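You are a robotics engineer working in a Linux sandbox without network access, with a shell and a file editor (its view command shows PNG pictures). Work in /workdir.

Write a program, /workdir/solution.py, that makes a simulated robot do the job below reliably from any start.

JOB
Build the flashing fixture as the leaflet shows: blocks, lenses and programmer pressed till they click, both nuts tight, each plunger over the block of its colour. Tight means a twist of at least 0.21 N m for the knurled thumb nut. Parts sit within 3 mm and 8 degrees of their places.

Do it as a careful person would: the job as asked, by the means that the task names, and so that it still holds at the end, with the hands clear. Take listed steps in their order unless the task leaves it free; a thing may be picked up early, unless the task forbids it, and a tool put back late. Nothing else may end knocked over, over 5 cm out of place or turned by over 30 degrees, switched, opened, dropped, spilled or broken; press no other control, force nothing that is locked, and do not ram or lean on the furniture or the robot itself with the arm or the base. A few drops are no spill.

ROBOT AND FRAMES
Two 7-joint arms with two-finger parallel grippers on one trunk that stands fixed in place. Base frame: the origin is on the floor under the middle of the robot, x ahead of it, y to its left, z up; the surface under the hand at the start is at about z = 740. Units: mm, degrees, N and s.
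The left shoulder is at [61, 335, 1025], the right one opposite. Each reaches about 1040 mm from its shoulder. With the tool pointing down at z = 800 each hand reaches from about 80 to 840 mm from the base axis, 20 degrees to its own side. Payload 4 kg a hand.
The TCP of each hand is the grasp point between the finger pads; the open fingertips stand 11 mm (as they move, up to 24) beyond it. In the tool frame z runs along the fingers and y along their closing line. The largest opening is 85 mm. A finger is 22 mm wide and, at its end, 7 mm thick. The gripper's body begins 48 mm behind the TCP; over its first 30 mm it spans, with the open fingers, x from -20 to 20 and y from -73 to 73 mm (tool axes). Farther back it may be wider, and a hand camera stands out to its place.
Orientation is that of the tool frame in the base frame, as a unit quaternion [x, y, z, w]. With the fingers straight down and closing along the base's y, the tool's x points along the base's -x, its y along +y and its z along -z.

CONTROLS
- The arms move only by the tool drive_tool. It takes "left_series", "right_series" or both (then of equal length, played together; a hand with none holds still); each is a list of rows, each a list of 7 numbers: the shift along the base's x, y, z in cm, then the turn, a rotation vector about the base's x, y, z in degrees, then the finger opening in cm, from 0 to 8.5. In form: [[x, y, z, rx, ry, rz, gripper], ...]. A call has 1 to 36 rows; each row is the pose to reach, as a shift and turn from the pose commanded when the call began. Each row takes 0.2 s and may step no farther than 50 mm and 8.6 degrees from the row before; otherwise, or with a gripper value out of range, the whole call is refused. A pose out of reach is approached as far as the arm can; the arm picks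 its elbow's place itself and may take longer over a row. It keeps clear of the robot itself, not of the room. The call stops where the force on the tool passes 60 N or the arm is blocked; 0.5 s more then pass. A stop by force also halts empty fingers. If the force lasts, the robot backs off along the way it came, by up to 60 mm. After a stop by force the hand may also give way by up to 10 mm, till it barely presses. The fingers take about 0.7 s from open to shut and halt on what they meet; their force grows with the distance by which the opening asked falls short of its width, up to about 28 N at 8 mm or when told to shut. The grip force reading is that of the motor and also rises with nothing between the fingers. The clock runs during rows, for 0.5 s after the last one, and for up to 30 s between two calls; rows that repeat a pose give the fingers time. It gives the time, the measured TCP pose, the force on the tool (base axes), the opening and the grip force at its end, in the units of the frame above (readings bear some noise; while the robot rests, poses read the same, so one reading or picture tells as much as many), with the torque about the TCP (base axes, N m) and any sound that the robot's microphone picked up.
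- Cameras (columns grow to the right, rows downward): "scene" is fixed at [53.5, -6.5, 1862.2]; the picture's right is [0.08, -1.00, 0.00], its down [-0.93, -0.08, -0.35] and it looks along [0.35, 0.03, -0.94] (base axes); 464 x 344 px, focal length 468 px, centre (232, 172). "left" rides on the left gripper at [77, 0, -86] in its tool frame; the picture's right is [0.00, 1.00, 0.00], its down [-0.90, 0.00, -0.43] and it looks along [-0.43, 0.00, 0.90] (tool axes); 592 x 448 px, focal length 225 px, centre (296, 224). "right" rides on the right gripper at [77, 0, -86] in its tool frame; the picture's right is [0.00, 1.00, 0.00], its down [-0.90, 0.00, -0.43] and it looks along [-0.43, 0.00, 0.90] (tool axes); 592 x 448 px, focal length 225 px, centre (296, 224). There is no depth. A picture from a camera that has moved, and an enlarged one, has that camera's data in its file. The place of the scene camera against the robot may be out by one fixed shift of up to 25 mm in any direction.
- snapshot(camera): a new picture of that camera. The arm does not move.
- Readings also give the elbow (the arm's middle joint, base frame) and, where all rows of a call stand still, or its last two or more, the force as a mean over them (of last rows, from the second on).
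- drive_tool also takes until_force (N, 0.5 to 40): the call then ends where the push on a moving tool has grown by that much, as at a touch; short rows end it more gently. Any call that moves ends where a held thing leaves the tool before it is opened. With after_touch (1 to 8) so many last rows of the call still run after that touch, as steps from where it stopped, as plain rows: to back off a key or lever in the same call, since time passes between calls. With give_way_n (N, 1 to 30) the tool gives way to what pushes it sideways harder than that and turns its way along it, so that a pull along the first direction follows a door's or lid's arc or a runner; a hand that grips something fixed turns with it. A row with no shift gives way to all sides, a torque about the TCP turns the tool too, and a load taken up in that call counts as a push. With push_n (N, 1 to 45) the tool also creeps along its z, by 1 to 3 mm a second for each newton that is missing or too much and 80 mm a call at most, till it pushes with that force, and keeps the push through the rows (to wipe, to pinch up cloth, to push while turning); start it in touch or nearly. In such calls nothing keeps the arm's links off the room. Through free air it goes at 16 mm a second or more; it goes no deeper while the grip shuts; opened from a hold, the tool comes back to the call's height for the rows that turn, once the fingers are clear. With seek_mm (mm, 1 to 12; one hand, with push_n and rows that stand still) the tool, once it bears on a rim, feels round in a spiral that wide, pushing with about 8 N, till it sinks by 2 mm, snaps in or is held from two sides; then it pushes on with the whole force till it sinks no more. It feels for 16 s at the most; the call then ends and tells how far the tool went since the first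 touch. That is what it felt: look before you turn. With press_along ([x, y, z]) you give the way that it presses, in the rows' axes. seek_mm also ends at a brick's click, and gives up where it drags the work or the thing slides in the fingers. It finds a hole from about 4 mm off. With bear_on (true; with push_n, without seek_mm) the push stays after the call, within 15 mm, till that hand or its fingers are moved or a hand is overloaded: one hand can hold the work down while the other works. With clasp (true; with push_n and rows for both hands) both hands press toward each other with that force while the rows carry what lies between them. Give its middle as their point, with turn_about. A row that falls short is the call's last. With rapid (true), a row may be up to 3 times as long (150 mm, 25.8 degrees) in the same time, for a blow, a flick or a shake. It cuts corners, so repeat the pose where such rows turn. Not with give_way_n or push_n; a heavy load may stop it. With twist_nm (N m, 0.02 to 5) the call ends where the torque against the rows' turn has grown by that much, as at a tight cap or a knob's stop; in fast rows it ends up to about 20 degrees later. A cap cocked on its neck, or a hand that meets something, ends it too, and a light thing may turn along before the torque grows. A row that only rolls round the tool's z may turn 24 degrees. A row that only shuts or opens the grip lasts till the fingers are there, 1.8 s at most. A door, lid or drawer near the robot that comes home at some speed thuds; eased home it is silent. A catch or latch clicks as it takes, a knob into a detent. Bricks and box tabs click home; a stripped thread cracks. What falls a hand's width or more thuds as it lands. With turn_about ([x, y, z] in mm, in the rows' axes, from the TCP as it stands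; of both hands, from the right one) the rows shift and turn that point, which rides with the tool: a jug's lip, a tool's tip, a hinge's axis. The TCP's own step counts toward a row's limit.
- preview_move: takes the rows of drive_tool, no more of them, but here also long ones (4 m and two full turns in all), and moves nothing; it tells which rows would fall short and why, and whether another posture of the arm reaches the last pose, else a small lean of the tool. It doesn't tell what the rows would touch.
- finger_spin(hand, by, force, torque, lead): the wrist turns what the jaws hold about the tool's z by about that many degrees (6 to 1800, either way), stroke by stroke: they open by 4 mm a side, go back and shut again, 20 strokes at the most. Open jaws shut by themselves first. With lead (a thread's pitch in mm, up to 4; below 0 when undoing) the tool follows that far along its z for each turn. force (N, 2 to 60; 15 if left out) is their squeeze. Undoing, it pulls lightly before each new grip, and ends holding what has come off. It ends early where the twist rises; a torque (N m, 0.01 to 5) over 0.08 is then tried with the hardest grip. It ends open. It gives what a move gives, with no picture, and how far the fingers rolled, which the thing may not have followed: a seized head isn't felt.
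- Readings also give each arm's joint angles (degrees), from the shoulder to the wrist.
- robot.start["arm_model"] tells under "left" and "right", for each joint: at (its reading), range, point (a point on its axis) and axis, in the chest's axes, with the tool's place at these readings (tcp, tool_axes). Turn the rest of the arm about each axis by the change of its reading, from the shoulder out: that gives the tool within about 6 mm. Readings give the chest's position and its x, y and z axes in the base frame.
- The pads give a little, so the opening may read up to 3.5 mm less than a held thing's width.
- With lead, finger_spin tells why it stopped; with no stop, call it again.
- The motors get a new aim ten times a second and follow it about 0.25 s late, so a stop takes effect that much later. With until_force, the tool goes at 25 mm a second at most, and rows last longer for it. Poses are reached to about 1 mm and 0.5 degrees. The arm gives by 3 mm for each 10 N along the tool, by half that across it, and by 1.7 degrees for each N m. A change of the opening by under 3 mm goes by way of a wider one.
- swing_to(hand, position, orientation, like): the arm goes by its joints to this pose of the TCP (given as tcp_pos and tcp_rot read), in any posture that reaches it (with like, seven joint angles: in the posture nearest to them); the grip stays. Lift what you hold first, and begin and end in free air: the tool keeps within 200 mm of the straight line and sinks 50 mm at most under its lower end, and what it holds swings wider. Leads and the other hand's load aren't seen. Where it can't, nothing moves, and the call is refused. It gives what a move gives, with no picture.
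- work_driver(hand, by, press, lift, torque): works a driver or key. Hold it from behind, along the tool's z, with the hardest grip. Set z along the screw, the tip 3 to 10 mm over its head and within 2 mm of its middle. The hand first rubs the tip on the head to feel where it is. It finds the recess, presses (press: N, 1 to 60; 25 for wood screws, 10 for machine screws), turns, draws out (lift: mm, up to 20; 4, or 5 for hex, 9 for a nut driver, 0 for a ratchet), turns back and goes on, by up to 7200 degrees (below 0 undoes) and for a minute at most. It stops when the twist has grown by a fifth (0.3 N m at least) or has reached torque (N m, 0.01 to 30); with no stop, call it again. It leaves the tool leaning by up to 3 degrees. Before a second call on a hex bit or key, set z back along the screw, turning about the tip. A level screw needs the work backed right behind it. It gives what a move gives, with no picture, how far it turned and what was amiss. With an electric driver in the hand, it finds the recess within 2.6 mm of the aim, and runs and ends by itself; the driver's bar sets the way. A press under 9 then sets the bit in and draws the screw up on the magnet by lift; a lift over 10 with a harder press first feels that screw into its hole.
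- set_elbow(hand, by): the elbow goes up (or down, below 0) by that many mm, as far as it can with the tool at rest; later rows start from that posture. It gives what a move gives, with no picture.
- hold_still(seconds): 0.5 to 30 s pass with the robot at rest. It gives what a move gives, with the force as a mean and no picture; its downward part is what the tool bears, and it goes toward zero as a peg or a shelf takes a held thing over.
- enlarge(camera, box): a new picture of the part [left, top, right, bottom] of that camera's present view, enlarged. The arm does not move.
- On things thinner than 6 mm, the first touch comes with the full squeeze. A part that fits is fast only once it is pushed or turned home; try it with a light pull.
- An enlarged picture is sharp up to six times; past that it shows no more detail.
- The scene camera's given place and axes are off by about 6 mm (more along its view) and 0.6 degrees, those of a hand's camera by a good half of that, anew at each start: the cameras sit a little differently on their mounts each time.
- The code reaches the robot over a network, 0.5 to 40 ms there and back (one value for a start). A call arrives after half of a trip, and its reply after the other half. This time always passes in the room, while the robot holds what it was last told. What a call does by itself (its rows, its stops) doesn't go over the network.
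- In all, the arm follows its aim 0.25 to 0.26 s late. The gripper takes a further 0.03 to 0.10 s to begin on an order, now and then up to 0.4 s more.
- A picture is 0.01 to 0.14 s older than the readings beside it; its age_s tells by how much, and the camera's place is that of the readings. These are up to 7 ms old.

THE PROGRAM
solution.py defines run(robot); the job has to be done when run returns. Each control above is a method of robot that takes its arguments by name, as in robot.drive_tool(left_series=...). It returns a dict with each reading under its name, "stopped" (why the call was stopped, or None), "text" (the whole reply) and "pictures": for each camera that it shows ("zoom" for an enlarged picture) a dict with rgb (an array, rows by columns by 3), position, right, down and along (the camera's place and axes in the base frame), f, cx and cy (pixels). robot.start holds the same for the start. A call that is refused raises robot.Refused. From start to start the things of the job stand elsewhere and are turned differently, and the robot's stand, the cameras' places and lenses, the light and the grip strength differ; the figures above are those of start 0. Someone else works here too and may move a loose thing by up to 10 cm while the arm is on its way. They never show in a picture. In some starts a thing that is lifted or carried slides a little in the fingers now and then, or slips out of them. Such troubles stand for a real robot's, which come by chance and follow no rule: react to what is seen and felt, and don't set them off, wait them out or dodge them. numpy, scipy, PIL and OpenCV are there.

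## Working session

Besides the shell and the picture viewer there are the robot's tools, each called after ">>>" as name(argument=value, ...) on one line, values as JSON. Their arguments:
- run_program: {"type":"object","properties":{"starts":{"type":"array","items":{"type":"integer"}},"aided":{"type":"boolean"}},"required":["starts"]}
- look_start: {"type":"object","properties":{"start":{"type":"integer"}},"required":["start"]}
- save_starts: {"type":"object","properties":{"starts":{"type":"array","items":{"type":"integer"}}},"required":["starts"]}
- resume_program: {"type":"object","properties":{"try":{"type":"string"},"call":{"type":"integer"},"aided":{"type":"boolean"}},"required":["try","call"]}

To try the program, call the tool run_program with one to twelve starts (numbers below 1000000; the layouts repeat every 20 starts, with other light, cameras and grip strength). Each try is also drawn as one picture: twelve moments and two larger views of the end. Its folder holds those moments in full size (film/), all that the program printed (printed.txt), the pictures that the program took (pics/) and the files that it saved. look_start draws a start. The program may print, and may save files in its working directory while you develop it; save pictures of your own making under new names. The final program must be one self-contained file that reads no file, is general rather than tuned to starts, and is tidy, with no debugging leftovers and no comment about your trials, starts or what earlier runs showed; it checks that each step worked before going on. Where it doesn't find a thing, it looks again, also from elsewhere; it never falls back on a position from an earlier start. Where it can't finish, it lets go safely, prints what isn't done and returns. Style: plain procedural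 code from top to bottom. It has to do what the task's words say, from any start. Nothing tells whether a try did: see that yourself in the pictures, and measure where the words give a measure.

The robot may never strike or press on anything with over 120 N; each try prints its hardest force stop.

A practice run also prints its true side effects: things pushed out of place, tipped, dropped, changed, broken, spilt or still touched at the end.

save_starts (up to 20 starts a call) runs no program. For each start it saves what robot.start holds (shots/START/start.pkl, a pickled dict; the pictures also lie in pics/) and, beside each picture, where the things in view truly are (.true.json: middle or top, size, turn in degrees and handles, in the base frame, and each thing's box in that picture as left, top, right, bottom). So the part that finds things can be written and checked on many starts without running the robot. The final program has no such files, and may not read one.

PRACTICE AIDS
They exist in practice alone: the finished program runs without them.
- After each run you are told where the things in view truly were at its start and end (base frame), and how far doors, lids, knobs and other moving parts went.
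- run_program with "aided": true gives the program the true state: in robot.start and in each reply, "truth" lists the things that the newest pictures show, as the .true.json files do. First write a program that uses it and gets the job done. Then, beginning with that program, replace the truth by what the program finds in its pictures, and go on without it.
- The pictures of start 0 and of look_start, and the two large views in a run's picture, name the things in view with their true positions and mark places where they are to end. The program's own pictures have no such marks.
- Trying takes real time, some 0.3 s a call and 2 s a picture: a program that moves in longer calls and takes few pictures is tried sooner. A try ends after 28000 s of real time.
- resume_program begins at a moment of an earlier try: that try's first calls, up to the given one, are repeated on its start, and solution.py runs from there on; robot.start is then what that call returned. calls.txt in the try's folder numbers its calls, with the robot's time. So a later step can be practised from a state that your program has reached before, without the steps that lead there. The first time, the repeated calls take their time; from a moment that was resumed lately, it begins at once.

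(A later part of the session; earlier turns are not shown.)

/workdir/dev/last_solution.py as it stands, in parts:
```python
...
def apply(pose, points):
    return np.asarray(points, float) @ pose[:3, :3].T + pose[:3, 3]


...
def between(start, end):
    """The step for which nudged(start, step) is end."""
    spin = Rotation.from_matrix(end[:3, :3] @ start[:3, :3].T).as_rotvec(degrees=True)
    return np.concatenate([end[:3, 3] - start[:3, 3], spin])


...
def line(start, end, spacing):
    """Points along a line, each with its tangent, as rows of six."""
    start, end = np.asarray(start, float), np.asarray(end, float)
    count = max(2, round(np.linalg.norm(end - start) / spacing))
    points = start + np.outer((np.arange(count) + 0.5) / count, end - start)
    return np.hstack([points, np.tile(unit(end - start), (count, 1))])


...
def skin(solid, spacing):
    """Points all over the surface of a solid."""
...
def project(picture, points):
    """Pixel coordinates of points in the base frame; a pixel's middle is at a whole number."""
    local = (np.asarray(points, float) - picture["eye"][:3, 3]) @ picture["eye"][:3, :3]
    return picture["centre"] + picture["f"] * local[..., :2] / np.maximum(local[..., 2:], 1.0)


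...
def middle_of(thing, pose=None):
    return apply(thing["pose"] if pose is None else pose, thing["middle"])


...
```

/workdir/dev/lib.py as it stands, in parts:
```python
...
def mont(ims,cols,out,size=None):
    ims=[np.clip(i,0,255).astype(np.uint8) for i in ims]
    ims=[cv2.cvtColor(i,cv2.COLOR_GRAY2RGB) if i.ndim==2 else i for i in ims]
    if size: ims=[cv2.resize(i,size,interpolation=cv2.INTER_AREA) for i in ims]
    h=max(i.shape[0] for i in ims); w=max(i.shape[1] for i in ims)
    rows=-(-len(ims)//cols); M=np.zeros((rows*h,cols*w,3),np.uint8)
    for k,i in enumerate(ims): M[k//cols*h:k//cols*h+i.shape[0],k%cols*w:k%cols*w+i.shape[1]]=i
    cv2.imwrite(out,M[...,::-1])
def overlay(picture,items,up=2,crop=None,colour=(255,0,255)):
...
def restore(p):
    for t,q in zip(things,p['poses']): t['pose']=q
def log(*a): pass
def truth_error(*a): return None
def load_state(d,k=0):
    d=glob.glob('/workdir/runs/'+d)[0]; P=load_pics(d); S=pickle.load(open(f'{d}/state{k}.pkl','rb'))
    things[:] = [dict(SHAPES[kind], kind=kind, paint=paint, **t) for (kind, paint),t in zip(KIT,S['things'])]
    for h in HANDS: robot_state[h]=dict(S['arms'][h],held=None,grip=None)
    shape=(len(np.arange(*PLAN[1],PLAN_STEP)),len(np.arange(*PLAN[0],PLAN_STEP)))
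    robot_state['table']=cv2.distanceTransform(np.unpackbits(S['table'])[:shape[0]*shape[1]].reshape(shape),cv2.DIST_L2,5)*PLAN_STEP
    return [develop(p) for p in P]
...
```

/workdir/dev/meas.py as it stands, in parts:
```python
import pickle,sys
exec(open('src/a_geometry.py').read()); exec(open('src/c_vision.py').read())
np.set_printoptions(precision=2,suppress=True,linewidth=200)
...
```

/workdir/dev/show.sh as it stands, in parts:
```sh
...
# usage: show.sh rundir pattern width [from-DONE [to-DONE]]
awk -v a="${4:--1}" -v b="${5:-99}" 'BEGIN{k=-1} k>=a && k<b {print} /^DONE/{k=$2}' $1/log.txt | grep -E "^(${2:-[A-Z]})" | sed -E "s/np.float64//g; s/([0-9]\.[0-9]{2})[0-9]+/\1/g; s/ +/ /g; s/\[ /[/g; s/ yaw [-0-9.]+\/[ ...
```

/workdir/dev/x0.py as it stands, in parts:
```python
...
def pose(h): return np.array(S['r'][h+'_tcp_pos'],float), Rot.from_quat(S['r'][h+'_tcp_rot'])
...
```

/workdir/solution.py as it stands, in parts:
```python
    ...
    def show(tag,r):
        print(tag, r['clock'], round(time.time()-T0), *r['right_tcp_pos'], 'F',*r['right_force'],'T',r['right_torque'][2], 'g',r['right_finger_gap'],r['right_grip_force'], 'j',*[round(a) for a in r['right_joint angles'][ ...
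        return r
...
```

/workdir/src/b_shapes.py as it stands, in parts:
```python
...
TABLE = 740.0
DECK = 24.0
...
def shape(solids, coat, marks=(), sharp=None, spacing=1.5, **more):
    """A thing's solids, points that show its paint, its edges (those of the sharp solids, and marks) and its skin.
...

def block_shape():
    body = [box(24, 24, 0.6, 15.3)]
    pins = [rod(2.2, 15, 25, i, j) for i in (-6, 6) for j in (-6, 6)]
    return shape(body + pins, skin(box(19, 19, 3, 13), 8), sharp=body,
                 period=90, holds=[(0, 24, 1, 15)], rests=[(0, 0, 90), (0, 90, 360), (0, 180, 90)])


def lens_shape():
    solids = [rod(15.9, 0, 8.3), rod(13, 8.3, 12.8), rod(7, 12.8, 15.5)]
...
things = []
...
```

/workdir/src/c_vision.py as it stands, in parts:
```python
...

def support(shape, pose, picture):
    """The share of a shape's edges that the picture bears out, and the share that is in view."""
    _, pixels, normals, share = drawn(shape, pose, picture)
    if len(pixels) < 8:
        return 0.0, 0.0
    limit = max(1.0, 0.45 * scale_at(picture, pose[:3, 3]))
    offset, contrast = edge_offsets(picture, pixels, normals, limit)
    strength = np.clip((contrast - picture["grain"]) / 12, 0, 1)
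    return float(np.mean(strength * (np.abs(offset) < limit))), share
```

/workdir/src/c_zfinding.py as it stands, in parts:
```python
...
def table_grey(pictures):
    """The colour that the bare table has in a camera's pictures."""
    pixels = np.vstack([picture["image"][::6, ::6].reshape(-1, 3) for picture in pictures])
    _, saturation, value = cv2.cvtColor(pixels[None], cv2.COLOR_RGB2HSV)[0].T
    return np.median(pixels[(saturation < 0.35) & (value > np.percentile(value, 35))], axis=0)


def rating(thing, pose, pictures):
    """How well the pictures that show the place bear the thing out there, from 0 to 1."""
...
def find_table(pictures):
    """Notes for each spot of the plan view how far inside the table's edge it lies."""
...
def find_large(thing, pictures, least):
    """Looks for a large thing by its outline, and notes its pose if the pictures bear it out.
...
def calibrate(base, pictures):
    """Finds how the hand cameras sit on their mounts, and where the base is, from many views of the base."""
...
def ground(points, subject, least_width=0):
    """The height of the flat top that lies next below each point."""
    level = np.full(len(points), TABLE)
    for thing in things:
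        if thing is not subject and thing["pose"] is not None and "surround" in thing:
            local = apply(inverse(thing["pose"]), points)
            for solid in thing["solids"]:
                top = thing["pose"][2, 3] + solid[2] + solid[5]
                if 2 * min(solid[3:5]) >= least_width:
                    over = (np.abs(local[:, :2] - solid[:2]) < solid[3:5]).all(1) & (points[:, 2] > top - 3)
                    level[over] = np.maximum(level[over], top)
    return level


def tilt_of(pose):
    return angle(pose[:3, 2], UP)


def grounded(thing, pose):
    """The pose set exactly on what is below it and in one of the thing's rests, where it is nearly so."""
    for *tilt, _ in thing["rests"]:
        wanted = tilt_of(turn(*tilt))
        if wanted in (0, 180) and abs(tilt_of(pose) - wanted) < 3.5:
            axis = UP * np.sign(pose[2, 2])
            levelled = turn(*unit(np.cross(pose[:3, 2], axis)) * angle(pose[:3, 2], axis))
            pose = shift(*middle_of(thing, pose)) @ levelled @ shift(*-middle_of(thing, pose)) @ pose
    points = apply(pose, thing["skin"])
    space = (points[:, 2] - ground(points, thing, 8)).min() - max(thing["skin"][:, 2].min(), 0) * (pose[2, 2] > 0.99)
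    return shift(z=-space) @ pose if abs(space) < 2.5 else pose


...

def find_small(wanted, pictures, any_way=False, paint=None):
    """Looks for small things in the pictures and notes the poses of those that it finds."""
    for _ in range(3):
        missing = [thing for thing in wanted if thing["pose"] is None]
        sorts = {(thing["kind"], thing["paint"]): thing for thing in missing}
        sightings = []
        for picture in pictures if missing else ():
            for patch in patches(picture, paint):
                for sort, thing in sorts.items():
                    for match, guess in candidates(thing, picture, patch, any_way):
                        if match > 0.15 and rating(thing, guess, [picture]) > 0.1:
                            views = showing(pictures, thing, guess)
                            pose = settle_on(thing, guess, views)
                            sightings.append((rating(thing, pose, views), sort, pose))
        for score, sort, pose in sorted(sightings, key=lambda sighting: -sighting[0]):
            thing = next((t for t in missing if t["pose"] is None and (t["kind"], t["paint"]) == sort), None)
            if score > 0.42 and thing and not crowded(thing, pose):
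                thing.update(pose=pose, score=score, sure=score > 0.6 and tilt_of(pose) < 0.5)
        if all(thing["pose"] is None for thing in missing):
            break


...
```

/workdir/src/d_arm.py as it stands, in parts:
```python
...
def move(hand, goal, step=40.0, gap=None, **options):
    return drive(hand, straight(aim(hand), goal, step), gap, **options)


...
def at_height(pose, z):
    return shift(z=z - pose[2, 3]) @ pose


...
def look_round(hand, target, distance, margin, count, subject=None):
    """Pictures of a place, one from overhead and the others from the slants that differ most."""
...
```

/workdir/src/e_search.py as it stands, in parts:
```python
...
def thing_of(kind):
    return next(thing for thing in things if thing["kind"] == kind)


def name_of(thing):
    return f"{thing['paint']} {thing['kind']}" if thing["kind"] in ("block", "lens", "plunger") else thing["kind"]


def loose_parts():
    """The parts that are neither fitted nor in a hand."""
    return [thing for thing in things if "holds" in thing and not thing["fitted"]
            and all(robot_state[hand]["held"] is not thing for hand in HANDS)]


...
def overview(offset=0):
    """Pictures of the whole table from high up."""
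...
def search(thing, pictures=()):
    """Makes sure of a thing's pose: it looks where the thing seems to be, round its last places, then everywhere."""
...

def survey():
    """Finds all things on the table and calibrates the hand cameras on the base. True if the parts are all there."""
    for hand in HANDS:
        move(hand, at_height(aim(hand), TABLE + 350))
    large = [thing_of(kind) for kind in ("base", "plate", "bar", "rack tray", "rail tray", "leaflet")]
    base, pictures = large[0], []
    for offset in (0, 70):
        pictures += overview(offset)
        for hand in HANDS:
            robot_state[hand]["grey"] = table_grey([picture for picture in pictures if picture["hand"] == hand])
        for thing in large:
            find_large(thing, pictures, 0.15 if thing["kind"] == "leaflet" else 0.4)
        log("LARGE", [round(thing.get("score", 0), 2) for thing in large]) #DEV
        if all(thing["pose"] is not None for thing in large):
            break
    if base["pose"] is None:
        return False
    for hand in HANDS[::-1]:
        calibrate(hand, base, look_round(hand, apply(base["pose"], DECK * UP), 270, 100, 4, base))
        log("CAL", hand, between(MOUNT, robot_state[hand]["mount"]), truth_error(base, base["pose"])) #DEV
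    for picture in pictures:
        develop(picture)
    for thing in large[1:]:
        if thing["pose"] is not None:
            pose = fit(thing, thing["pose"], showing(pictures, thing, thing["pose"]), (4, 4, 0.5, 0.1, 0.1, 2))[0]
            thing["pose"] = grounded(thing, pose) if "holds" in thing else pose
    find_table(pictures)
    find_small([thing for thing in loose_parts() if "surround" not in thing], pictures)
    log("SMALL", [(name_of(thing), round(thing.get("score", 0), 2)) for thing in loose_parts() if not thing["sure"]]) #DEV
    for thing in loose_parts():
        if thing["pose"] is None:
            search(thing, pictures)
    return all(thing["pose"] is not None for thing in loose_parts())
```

View /workdir/a.png

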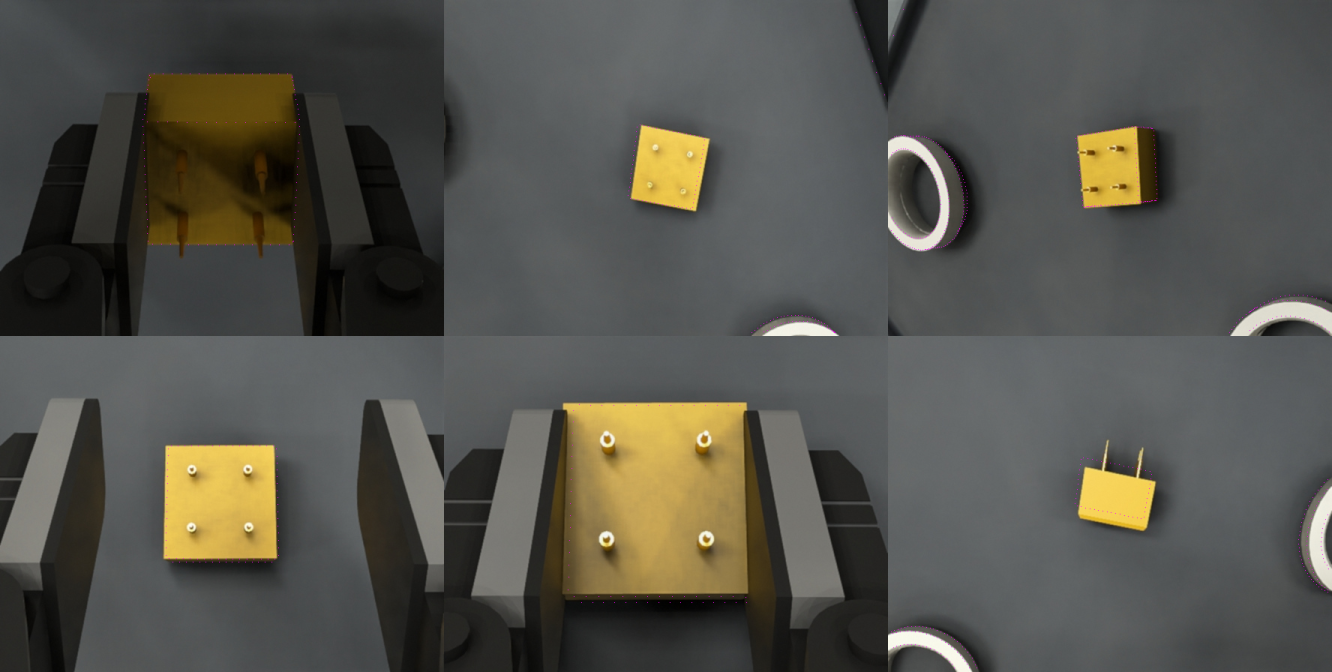

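```bash
cd /workdir; python3 - <<'E'
import re
def sub(p,*pairs):
    s=open(p).read()
    for a,b in pairs:
        assert s.count(a)==1,(p,s.count(a),a[:70])
        s=s.replace(a,b)
    open(p,'w').write(s)
open('dev/sub.py','w').write('''def sub(p,*pairs):
    s=open(p).read()
    for a,b in pairs:
        assert s.count(a)==1,(p,s.count(a),a[:70])
        s=s.replace(a,b)
    open(p,'w').write(s)
def redef(p,name,text):
    import re
    s=open(p).read()
    m=re.search(r'^def '+name+r'\\(.*?(?=^\\S|\\Z)',s,flags=re.S|re.M)
    m=re.search(r'^def '+name+r'\\([^\\n]*\\n(?:(?: [^\\n]*)?\\n)*',s,flags=re.M)
    assert m,name
    tail='' if m.end()==len(s) else '\\n\\n'
    s=s[:m.start()]+(text.strip('\\n')+'\\n'+tail if text else '')+s[m.end():]
    open(p,'w').write(s)
''')
exec(open('dev/sub.py').read())
redef('src/b_shapes.py','block_shape','''
def block_shape():
    body = [box(24, 24, 0.6, 15.3)]
    pins = [rod(1.9, 15, 25, i, j) for i in (-6, 6) for j in (-6, 6)]
    block = shape(body + pins, skin(box(19, 19, 3, 13), 8), sharp=body,
                  period=90, holds=[(0, 24, 1, 15)], rests=[(0, 0, 90), (0, 90, 360), (0, 180, 90)])
    return dict(block, barrels=[rod(1.9, 15.5, 21, *pin[:2]) for pin in pins])
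''')
p='src/c_zfinding.py'
sub(p,('''                    over = (np.abs(local[:, :2] - solid[:2]) < solid[3:5]).all(1) & (points[:, 2] > top - 3)
''','''                    inside = (solid[3:5] - np.abs(local[:, :2] - solid[:2])).min(1)
                    over = (inside > 0) & (points[:, 2] > top - 3 - 2 * solid[5] * (inside > 2))
'''),('''    """The height of the flat top that lies next below each point."""''','''    """The height of the flat top that lies next below each point, or that the point has sunk into."""'''),
('''def grounded(thing, pose):''','''def space_under(thing, pose):
    """How far a thing at this pose would hover over what is below it; negative where it would sink in."""
    points = apply(pose, thing["skin"])
    return (points[:, 2] - ground(points, thing, 8)).min() - max(thing["skin"][:, 2].min(), 0) * (pose[2, 2] > 0.99)


def grounded(thing, pose):'''),
('''    points = apply(pose, thing["skin"])
    space = (points[:, 2] - ground(points, thing, 8)).min() - max(thing["skin"][:, 2].min(), 0) * (pose[2, 2] > 0.99)
    return shift''','''    space = space_under(thing, pose)
    return shift'''),
('''                            sightings.append((rating(thing, pose, views), sort, pose))
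''','''                            doubt = np.interp(space_under(thing, pose), (-4, -1.5, 1.5, 4), (0.5, 1, 1, 0.7))
                            sightings.append((rating(thing, pose, views) * doubt, sort, pose))
'''))
redef('src/e_search.py','survey','''
def survey():
    """Finds all things on the table and calibrates the hand cameras on the base. True if the parts are all there."""
    for hand in HANDS:
        move(hand, at_height(aim(hand), TABLE + 340))
    base, pictures = thing_of("base"), []
    for offset in (0, 70):
        pictures += overview(offset)
        for hand in HANDS:
            robot_state[hand]["grey"] = table_grey([picture for picture in pictures if picture["hand"] == hand])
        find_large(thing_of("leaflet"), pictures, 0.15)
        find_large(base, pictures, 0.3)
        if base["pose"] is not None:
            break
    else:
        return False
    deck = apply(base["pose"], DECK * UP)
    calibrate(base, pictures + [view for hand in HANDS[::-1] for view in look_round(hand, deck, 270, 100, 4, base)])
    log("CAL", [between(MOUNT, robot_state[hand]["mount"]) for hand in HANDS], truth_error(base, base["pose"])) #DEV
    for kind, least in (("plate", 0.4), ("bar", 0.4), ("rack tray", 0.3), ("rail tray", 0.3), ("leaflet", 0.15)):
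        find_large(thing_of(kind), pictures, least)
    log("LARGE", [round(thing.get("score", 0), 2) for thing in things[:6]]) #DEV
    find_table(pictures)
    find_small([thing for thing in loose_parts() if "surround" not in thing], pictures)
    log("SMALL", [(name_of(thing), round(thing.get("score", 0), 2)) for thing in loose_parts() if not thing["sure"]]) #DEV
    for thing in loose_parts():
        if thing["pose"] is None:
            search(thing, pictures)
    return all(thing["pose"] is not None for thing in loose_parts())
''')
E
cat > dev/e7.py <<'E'
# offline inspect: e7.py run:kind:paint:id,id ...
exec(open('/workdir/dev/lib.py').read())
ims=[]
for a in sys.argv[1:]:
    d,kind,paint,ids=a.split(':'); P=load_state(d); ps=[P[int(i)-1] for i in ids.split(',')]
    restore(ps[0]); c=[t for t in things if t['kind']==kind and t['paint']==paint]
    t=min(c,key=lambda t: -1 if t['pose'] is None else np.linalg.norm(project(ps[0],middle_of(t))-(296,224)))
    t['pose']=None; t0=time.time(); find_small([t],ps,True,t['paint'])
    print(a, t['pose'] is not None and (round(t['score'],2), round(tilt_of(t['pose'])), t['pose'][:3,2], middle_of(t), round(space_under(t,t['pose']),1)), round(time.time()-t0))
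    ims+=[overlay(p,[(t,t['pose'])] if t['pose'] is not None else [],2,400 if t['pose'] is not None else None) for p in ps]
mont(ims,4,'a.png',(330,330))
E
export OMP_NUM_THREADS=1 OPENBLAS_NUM_THREADS=1; grep -B6 -E "^INSPECT" runs/015_start117/log.txt | grep -E "^INSPECT|^  pic" | cut -c1-100| sed -E 's/np.float64//g; s/([0-9]\.[0-9]{2})[0-9]+/\1/g; s/ \(call [0-9]+\)//' | tr -d '\n' | cut -c1-900; echo; grep -B6 -E "^INSPECT nut" runs/015_start105/log.txt | grep -E "^INSPECT|^  pic" | cut -c1-170| sed -E 's/np.float64//g; s/([0-9]\.[0-9]{2})[0-9]+/\1/g; s/ \(call [0-9]+\)//' | tr -d '\n' | cut -c1-1100
```

```text
  pic 30  pic 31INSPECT yellow block 2 ((0.87), (0.00), None)  pic 35  pic 36INSPECT yellow block 2 ((0.93), (0.00), None)  pic 40  pic 41INSPECT yellow block 2 ((0.98), (179.99), None)  pic 45  pic 46INSPECT yellow block 2 ((0.88), (90.93), None)  pic 49  pic 50  pic 51INSPECT yellow block 2 ((0.93), (90.62), None)  pic 54  pic 55  pic 56INSPECT yellow block 2 ((0.94), (90.42), None)  pic 61  pic 62INSPECT yellow block 2 ((0.92), (90.36), None)  pic 65  pic 66  pic 67INSPECT yellow block 2 ((0.86), (89.19), None)  pic 72  pic 73INSPECT yellow block 2 ((0.92), (89.66), None)  pic 78  pic 79INSPECT yellow block 2 ((0.89), (89.21), None)  pic 82  pic 83  pic 84INSPECT yellow block 2 ((0.93), (89.32), None)

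  pic 121  pic 122  pic 123INSPECT nut 2 False  pic 124  pic 125INSPECT nut 2 False  pic 126  pic 127INSPECT nut 2 False  pic 139  pic 140  pic 141INSPECT nut 2 False  pic 142  pic 143INSPECT nut 2 False  pic 144  pic 145INSPECT nut 2 False  pic 146  pic 147INSPECT nut 2 False  pic 170  pic 171  pic 172INSPECT nut 2 False  pic 173  pic 174INSPECT nut 2 False  pic 175  pic 176INSPECT nut 2 False  pic 177  pic 178INSPECT nut 2 False  pic 179  pic 180INSPECT nut 2 ((0.95), (0.00), 'T[-0.4 -0.2  0.5] yaw 0.0/143.0 tilt 0.0/0')  pic 192  pic 193  pic 194INSPECT nut 2 False  pic 195  pic 196INSPECT nut 2 False  pic 197  pic 198INSPECT nut 2 False  pic 221  pic 222  pic 223INSPECT nut 2 False  pic 224  pic 225INSPECT nut 2 False  pic 226  pic 227INSPECT nut 2 False  pic 228  pic 229INSPECT nut 2 ((0.95), (0.00), 'T[-0.  -0.1  0.5] yaw 0.0/152.0 tilt 0.0/0')  pic 241  pic 242  pic 243INSPECT nut 2 False  pic 244  pic 245INSPECT nut 2 False  pic 246  pic 247INSPECT nut 2 False  pic 248  pic 249INSPECT nut 2 False  pic 272  pic 273  pic 274INSPECT nut 2 False  pic 275  pic 276INSPECT nut 2 Fal
```

```bash
cd /workdir; export OMP_NUM_THREADS=1 OPENBLAS_NUM_THREADS=1; grep -B8 -E "^INSPECT nut" runs/015_start104/log.txt | grep -E "^INSPECT nut|^  pic" | cut -c1-170| sed -E 's/np.float64//g; s/([0-9]\.[0-9]{2})[0-9]+/\1/g; s/ \(call [0-9]+\)//; s/ +/ /g; s/ yaw [^ ]+//' | tr -d '\n' | cut -c1-900; echo; python3 dev/e7.py 015_start117:block:yellow:40,41 015_start117:block:yellow:45,46 015_start117:block:yellow:50,51 015_start117:block:yellow:55,56  015_start117:block:yellow:61,62 015_start117:block:yellow:72,73
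```

```text
 pic 195 pic 196 pic 197INSPECT nut 2 ((0.60), (89.81), 'T[202.1 495.5 35.9] tilt 89.8/0')

015_start117:block:yellow:40,41 (np.float64(0.97), 0, array([ 0., -0.,  1.]), array([ 470.79, -260.97,  756.91]), np.float64(0.0)) 1
015_start117:block:yellow:45,46 (np.float64(0.78), 90, array([ 1.  , -0.02, -0.01]), array([ 477.03, -261.89,  756.16]), np.float64(-0.0)) 1
015_start117:block:yellow:50,51 (np.float64(0.77), 89, array([-1.  ,  0.01,  0.01]), array([ 467.11, -263.61,  756.31]), np.float64(0.0)) 1
015_start117:block:yellow:55,56 (np.float64(0.81), 90, array([-1.  ,  0.01, -0.01]), array([ 467.19, -263.74,  756.2 ]), np.float64(-0.0)) 1
015_start117:block:yellow:61,62 (np.float64(0.72), 90, array([-1.  ,  0.02,  0.  ]), array([ 471.  , -260.67,  756.22]), np.float64(0.0)) 1
015_start117:block:yellow:72,73 (np.float64(0.72), 90, array([-1.  ,  0.02,  0.01]), array([ 470.64, -260.97,  756.23]), np.float64(-0.0)) 1
```

View /workdir/a.png

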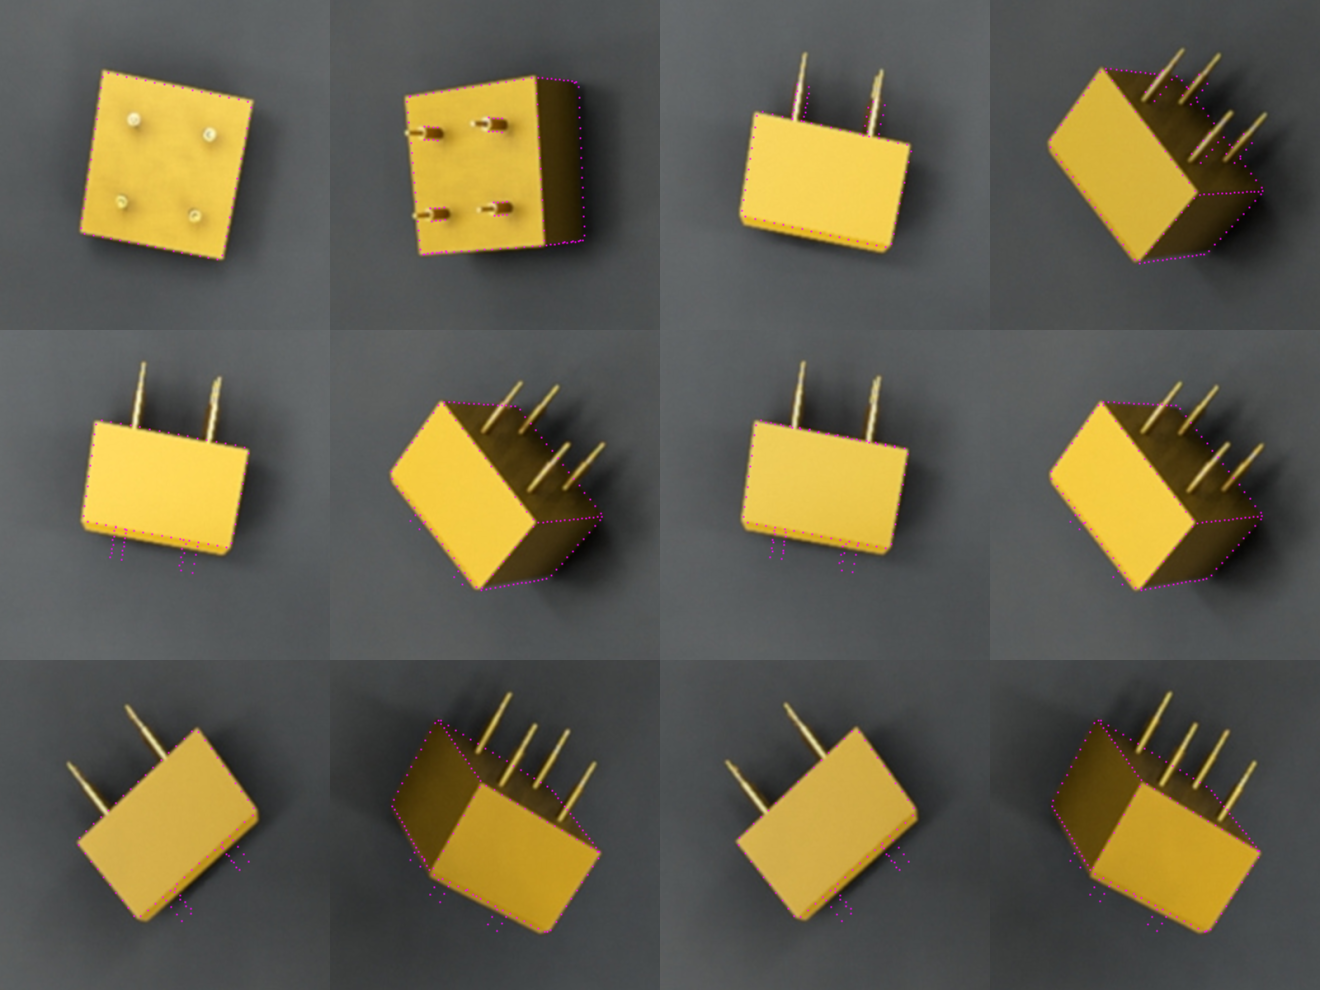

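```bash
cd /workdir; python3 - <<'E'
exec(open('dev/sub.py').read())
redef('src/b_shapes.py','block_shape','''
def block_shape():
    body = [box(24, 24, 0.6, 15.3)]
    pins = [rod(2.2, 15, 25, i, j) for i in (-6, 6) for j in (-6, 6)]
    return shape(body + pins, skin(box(19, 19, 3, 13), 8), sharp=body,
                 pins=np.vstack([line((*pin[:2], 17), (*pin[:2], 25), 1) for pin in pins]),
                 period=90, holds=[(0, 24, 1, 15)], rests=[(0, 0, 90), (0, 90, 360), (0, 180, 90)])
''')
sub('src/c_vision.py',('def support(shape, pose, picture):','def support(shape, pose, picture, within=0.45):'),
 ('limit = max(1.0, 0.45 * scale_at','limit = max(1.0, within * scale_at'))
sub('src/c_zfinding.py',('''                            doubt = np.interp(space_under(thing, pose), (-4, -1.5, 1.5, 4), (0.5, 1, 1, 0.7))
                            sightings.append((rating(thing, pose, views) * doubt, sort, pose))
''','''                            sightings.append((rating(thing, pose, views) * credit(thing, pose, views), sort, pose))
'''),('''def find_small(''','''def credit(thing, pose, pictures):
    """Lowers the rating of a pose that hovers, sinks in, or has a fallen block's pins where none show."""
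    factor = np.interp(space_under(thing, pose), (-4, -1.5, 1.5, 4), (0.5, 1, 1, 0.7))
    if "pins" in thing and tilt_of(pose) > 45:
        pins = dict(thing, edges=thing["pins"], solids=thing["solids"][:1])
        factor *= 0.7 + 0.3 * np.mean([support(pins, pose, picture, 1.4)[0] for picture in pictures])
    return factor


def find_small('''))
E
export OMP_NUM_THREADS=1 OPENBLAS_NUM_THREADS=1; python3 dev/e7.py 015_start117:block:yellow:40,41 015_start117:block:yellow:45,46 015_start117:block:yellow:50,51 015_start117:block:yellow:55,56  015_start117:block:yellow:61,62 015_start117:block:yellow:72,73 015_start117:block:yellow:83,84 015_start104:nut:white:196,197 | sed 's/np.float64//g; s/array//g'; for s in 100 103 104 105 107 110 118; do grep -B8 -E "^INSPECT" runs/015_start$s/log.txt | grep -E "^INSPECT|^  pic" | sed -E 's/np.float64//g; s/([0-9]\.[0-9]{2})[0-9]+/\1/g; s/ \(call [0-9]+\)//; s/ +/ /g; s/ yaw [^ ]+//' | awk '/pic/{a=b;b=$2} /INSPECT/ && !/False/{print a","b, $0}' | head -5 | sed "s/^/$s /"; done
```

```text
015_start117:block:yellow:40,41 ((0.98), 0, ([ 0., -0.,  1.]), ([ 470.8 , -260.97,  756.91]), (0.0)) 1
015_start117:block:yellow:45,46 ((0.87), 91, ([ 1.  , -0.  , -0.01]), ([ 477.1 , -261.71,  756.2 ]), (-0.0)) 1
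015_start117:block:yellow:50,51 ((0.94), 91, ([ 1.  , -0.01, -0.01]), ([ 476.79, -263.61,  756.35]), (0.0)) 1
015_start117:block:yellow:55,56 ((0.94), 90, ([ 1.  , -0.01, -0.  ]), ([ 476.74, -263.83,  756.12]), (-0.1)) 1
015_start117:block:yellow:61,62 ((0.91), 90, ([ 1.  , -0.02, -0.01]), ([ 480.69, -260.89,  756.15]), (-0.0)) 1
015_start117:block:yellow:72,73 ((0.9), 90, ([ 1.  , -0.02, -0.01]), ([ 480.31, -261.17,  756.19]), (0.0)) 1
015_start117:block:yellow:83,84 ((0.92), 91, ([ 1.  , -0.02, -0.01]), ([ 479.  , -262.65,  756.23]), (-0.0)) 1
015_start104:nut:white:196,197 ((0.55), 91, ([-0.92,  0.39, -0.02]), ([736.67, 350.62, 786.81]), (-0.0)) 1
100 64,65 INSPECT plate 2 ((0.94), (0.00), 'T[-0.2 -0.8 -0.2] tilt 0.0/0')
100 105,106 INSPECT nut 2 ((0.97), (0.00), 'T[0.5 0.2 0.5] tilt 0.0/0')
100 127,128 INSPECT nut 2 ((0.62), (90.15), 'T[ -61.3 -202.7 -95.4] tilt 90.2/0')
100 132,133 INSPECT nut 2 ((0.97), (0.00), 'T[ 0.3 -0.7 0.5] tilt 0.0/0')
100 146,147 INSPECT nut 2 ((0.98), (0.00), 'T[-0.1 0.1 0.5] tilt 0.0/0')
103 104,105 INSPECT nut 2 ((0.42), (91.57), 'T[154.1 -47.5 -79. ] tilt 91.6/0')
103 106,107 INSPECT blue plunger 2 ((0.85), (78.82), 'T[-0.2 0.5 -0.7] tilt 78.8/79')
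103 120,121 INSPECT nut 2 ((0.97), (0.00), 'T[-0.2 -0.6 0.5] tilt 0.0/0')
103 133,134 INSPECT nut 2 ((0.97), (0.00), 'T[0.2 0.6 0.5] tilt 0.0/0')
103 146,147 INSPECT nut 2 ((0.97), (0.00), 'T[-0.2 -0.1 0.5] tilt 0.0/0')
104 21,22 INSPECT red block 2 ((0.98), (0.00), 'T[ 0. -0.3 0.2] tilt 0.0/0')
104 38,39 INSPECT red block 2 ((0.76), (0.00), 'T[-0.1 -1.9 0.2] tilt 0.0/0')
104 45,46 INSPECT yellow block 2 ((0.54), (0.00), None)
104 52,53 INSPECT blue block 2 ((0.97), (0.00), None)
104 62,63 INSPECT programmer 2 ((0.80), (0.00), None)
105 21,22 INSPECT programmer 2 ((0.63), (79.30), None)
105 80,81 INSPECT ring 2 ((0.97), (0.00), 'T[ 0.4 -0.2 -0. ] tilt 0.0/0')
105 179,180 INSPECT nut 2 ((0.95), (0.00), 'T[-0.4 -0.2 0.5] tilt 0.0/0')
105 228,229 INSPECT nut 2 ((0.95), (0.00), 'T[-0. -0.1 0.5] tilt 0.0/0')
105 279,280 INSPECT nut 2 ((0.98), (0.00), 'T[-0.1 0. 0.5] tilt 0.0/0')
107 53,54 INSPECT bush 2 ((0.80), (0.00), 'T[-0.2 0.1 0. ] tilt 0.0/0')
107 83,84 INSPECT ring 2 ((0.89), (0.00), 'T[0. 0.1 0. ] tilt 0.0/0')
107 113,114 INSPECT nut 2 ((0.90), (0.00), 'T[-0.4 -0.2 -4.7] tilt 0.0/180')
107 118,119 INSPECT nut 2 ((0.79), (4.99), 'T[-0.4 -0.3 -2.9] tilt 5.0/180')
107 123,124 INSPECT nut 2 ((0.77), (5.02), 'T[-0.7 0.8 -2.8] tilt 5.0/180')
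110 21,22 INSPECT programmer 2 ((0.72), (86.15), None)
110 25,26 INSPECT red block 2 ((0.85), (0.00), 'T[-0.1 -0.5 0.5] tilt 0.0/0')
110 45,46 INSPECT programmer 2 ((0.89), (0.00), None)
110 70,71 INSPECT bush 2 ((0.95), (89.80), 'T[ 0.1 -0. -0.1] tilt 89.8/90')
110 71,91 INSPECT ring 2 ((0.73), (0.00), 'T[-0.4 0.1 -0. ] tilt 0.0/0')
118 61,62 INSPECT plate 2 ((0.94), (0.00), 'T[ 0.5 -0.2 -0. ] tilt 0.0/0')
118 96,97 INSPECT bar 2 ((0.97), (0.00), 'T[ 0.6 -0.3 -0. ] tilt 0.0/0')
118 113,114 INSPECT nut 2 ((0.48), (94.94), 'T[ 21.2 1.4 -71.5] tilt 94.9/0')
118 127,128 INSPECT nut 2 ((0.82), (0.00), 'T[0.3 0.3 0.5] tilt 0.0/0')
118 140,141 INSPECT nut 2 ((0.97), (0.00), 'T[-0.3 0. 0.5] tilt 0.0/0')
```

```bash
cd /workdir; export OMP_NUM_THREADS=1 OPENBLAS_NUM_THREADS=1; python3 dev/e7.py 015_start100:nut:white:127,128 015_start103:nut:white:104,105 015_start104:nut:white:196,197 015_start118:nut:white:113,114 015_start107:nut:white:113,114 015_start105:programmer:orange:21,22 | sed 's/np.float64//g; s/array//g'
```

```text
015_start100:nut:white:127,128 False 1
015_start103:nut:white:104,105 False 2
015_start104:nut:white:196,197 ((0.55), 91, ([-0.92,  0.39, -0.02]), ([736.67, 350.62, 786.81]), (-0.0)) 1
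015_start118:nut:white:113,114 ((0.49), 95, ([ 0.07,  0.99, -0.09]), ([530.06,  99.37, 778.52]), (-0.0)) 1
015_start107:nut:white:113,114 ((0.73), 180, ([ 0., -0., -1.]), ([ 434.68, -267.21,  747.41]), (-0.0)) 1
015_start105:programmer:orange:21,22 ((0.48), 79, ([-0.43,  0.88,  0.18]), ([ 361.69, -260.25,  751.69]), (-2.8)) 1
```

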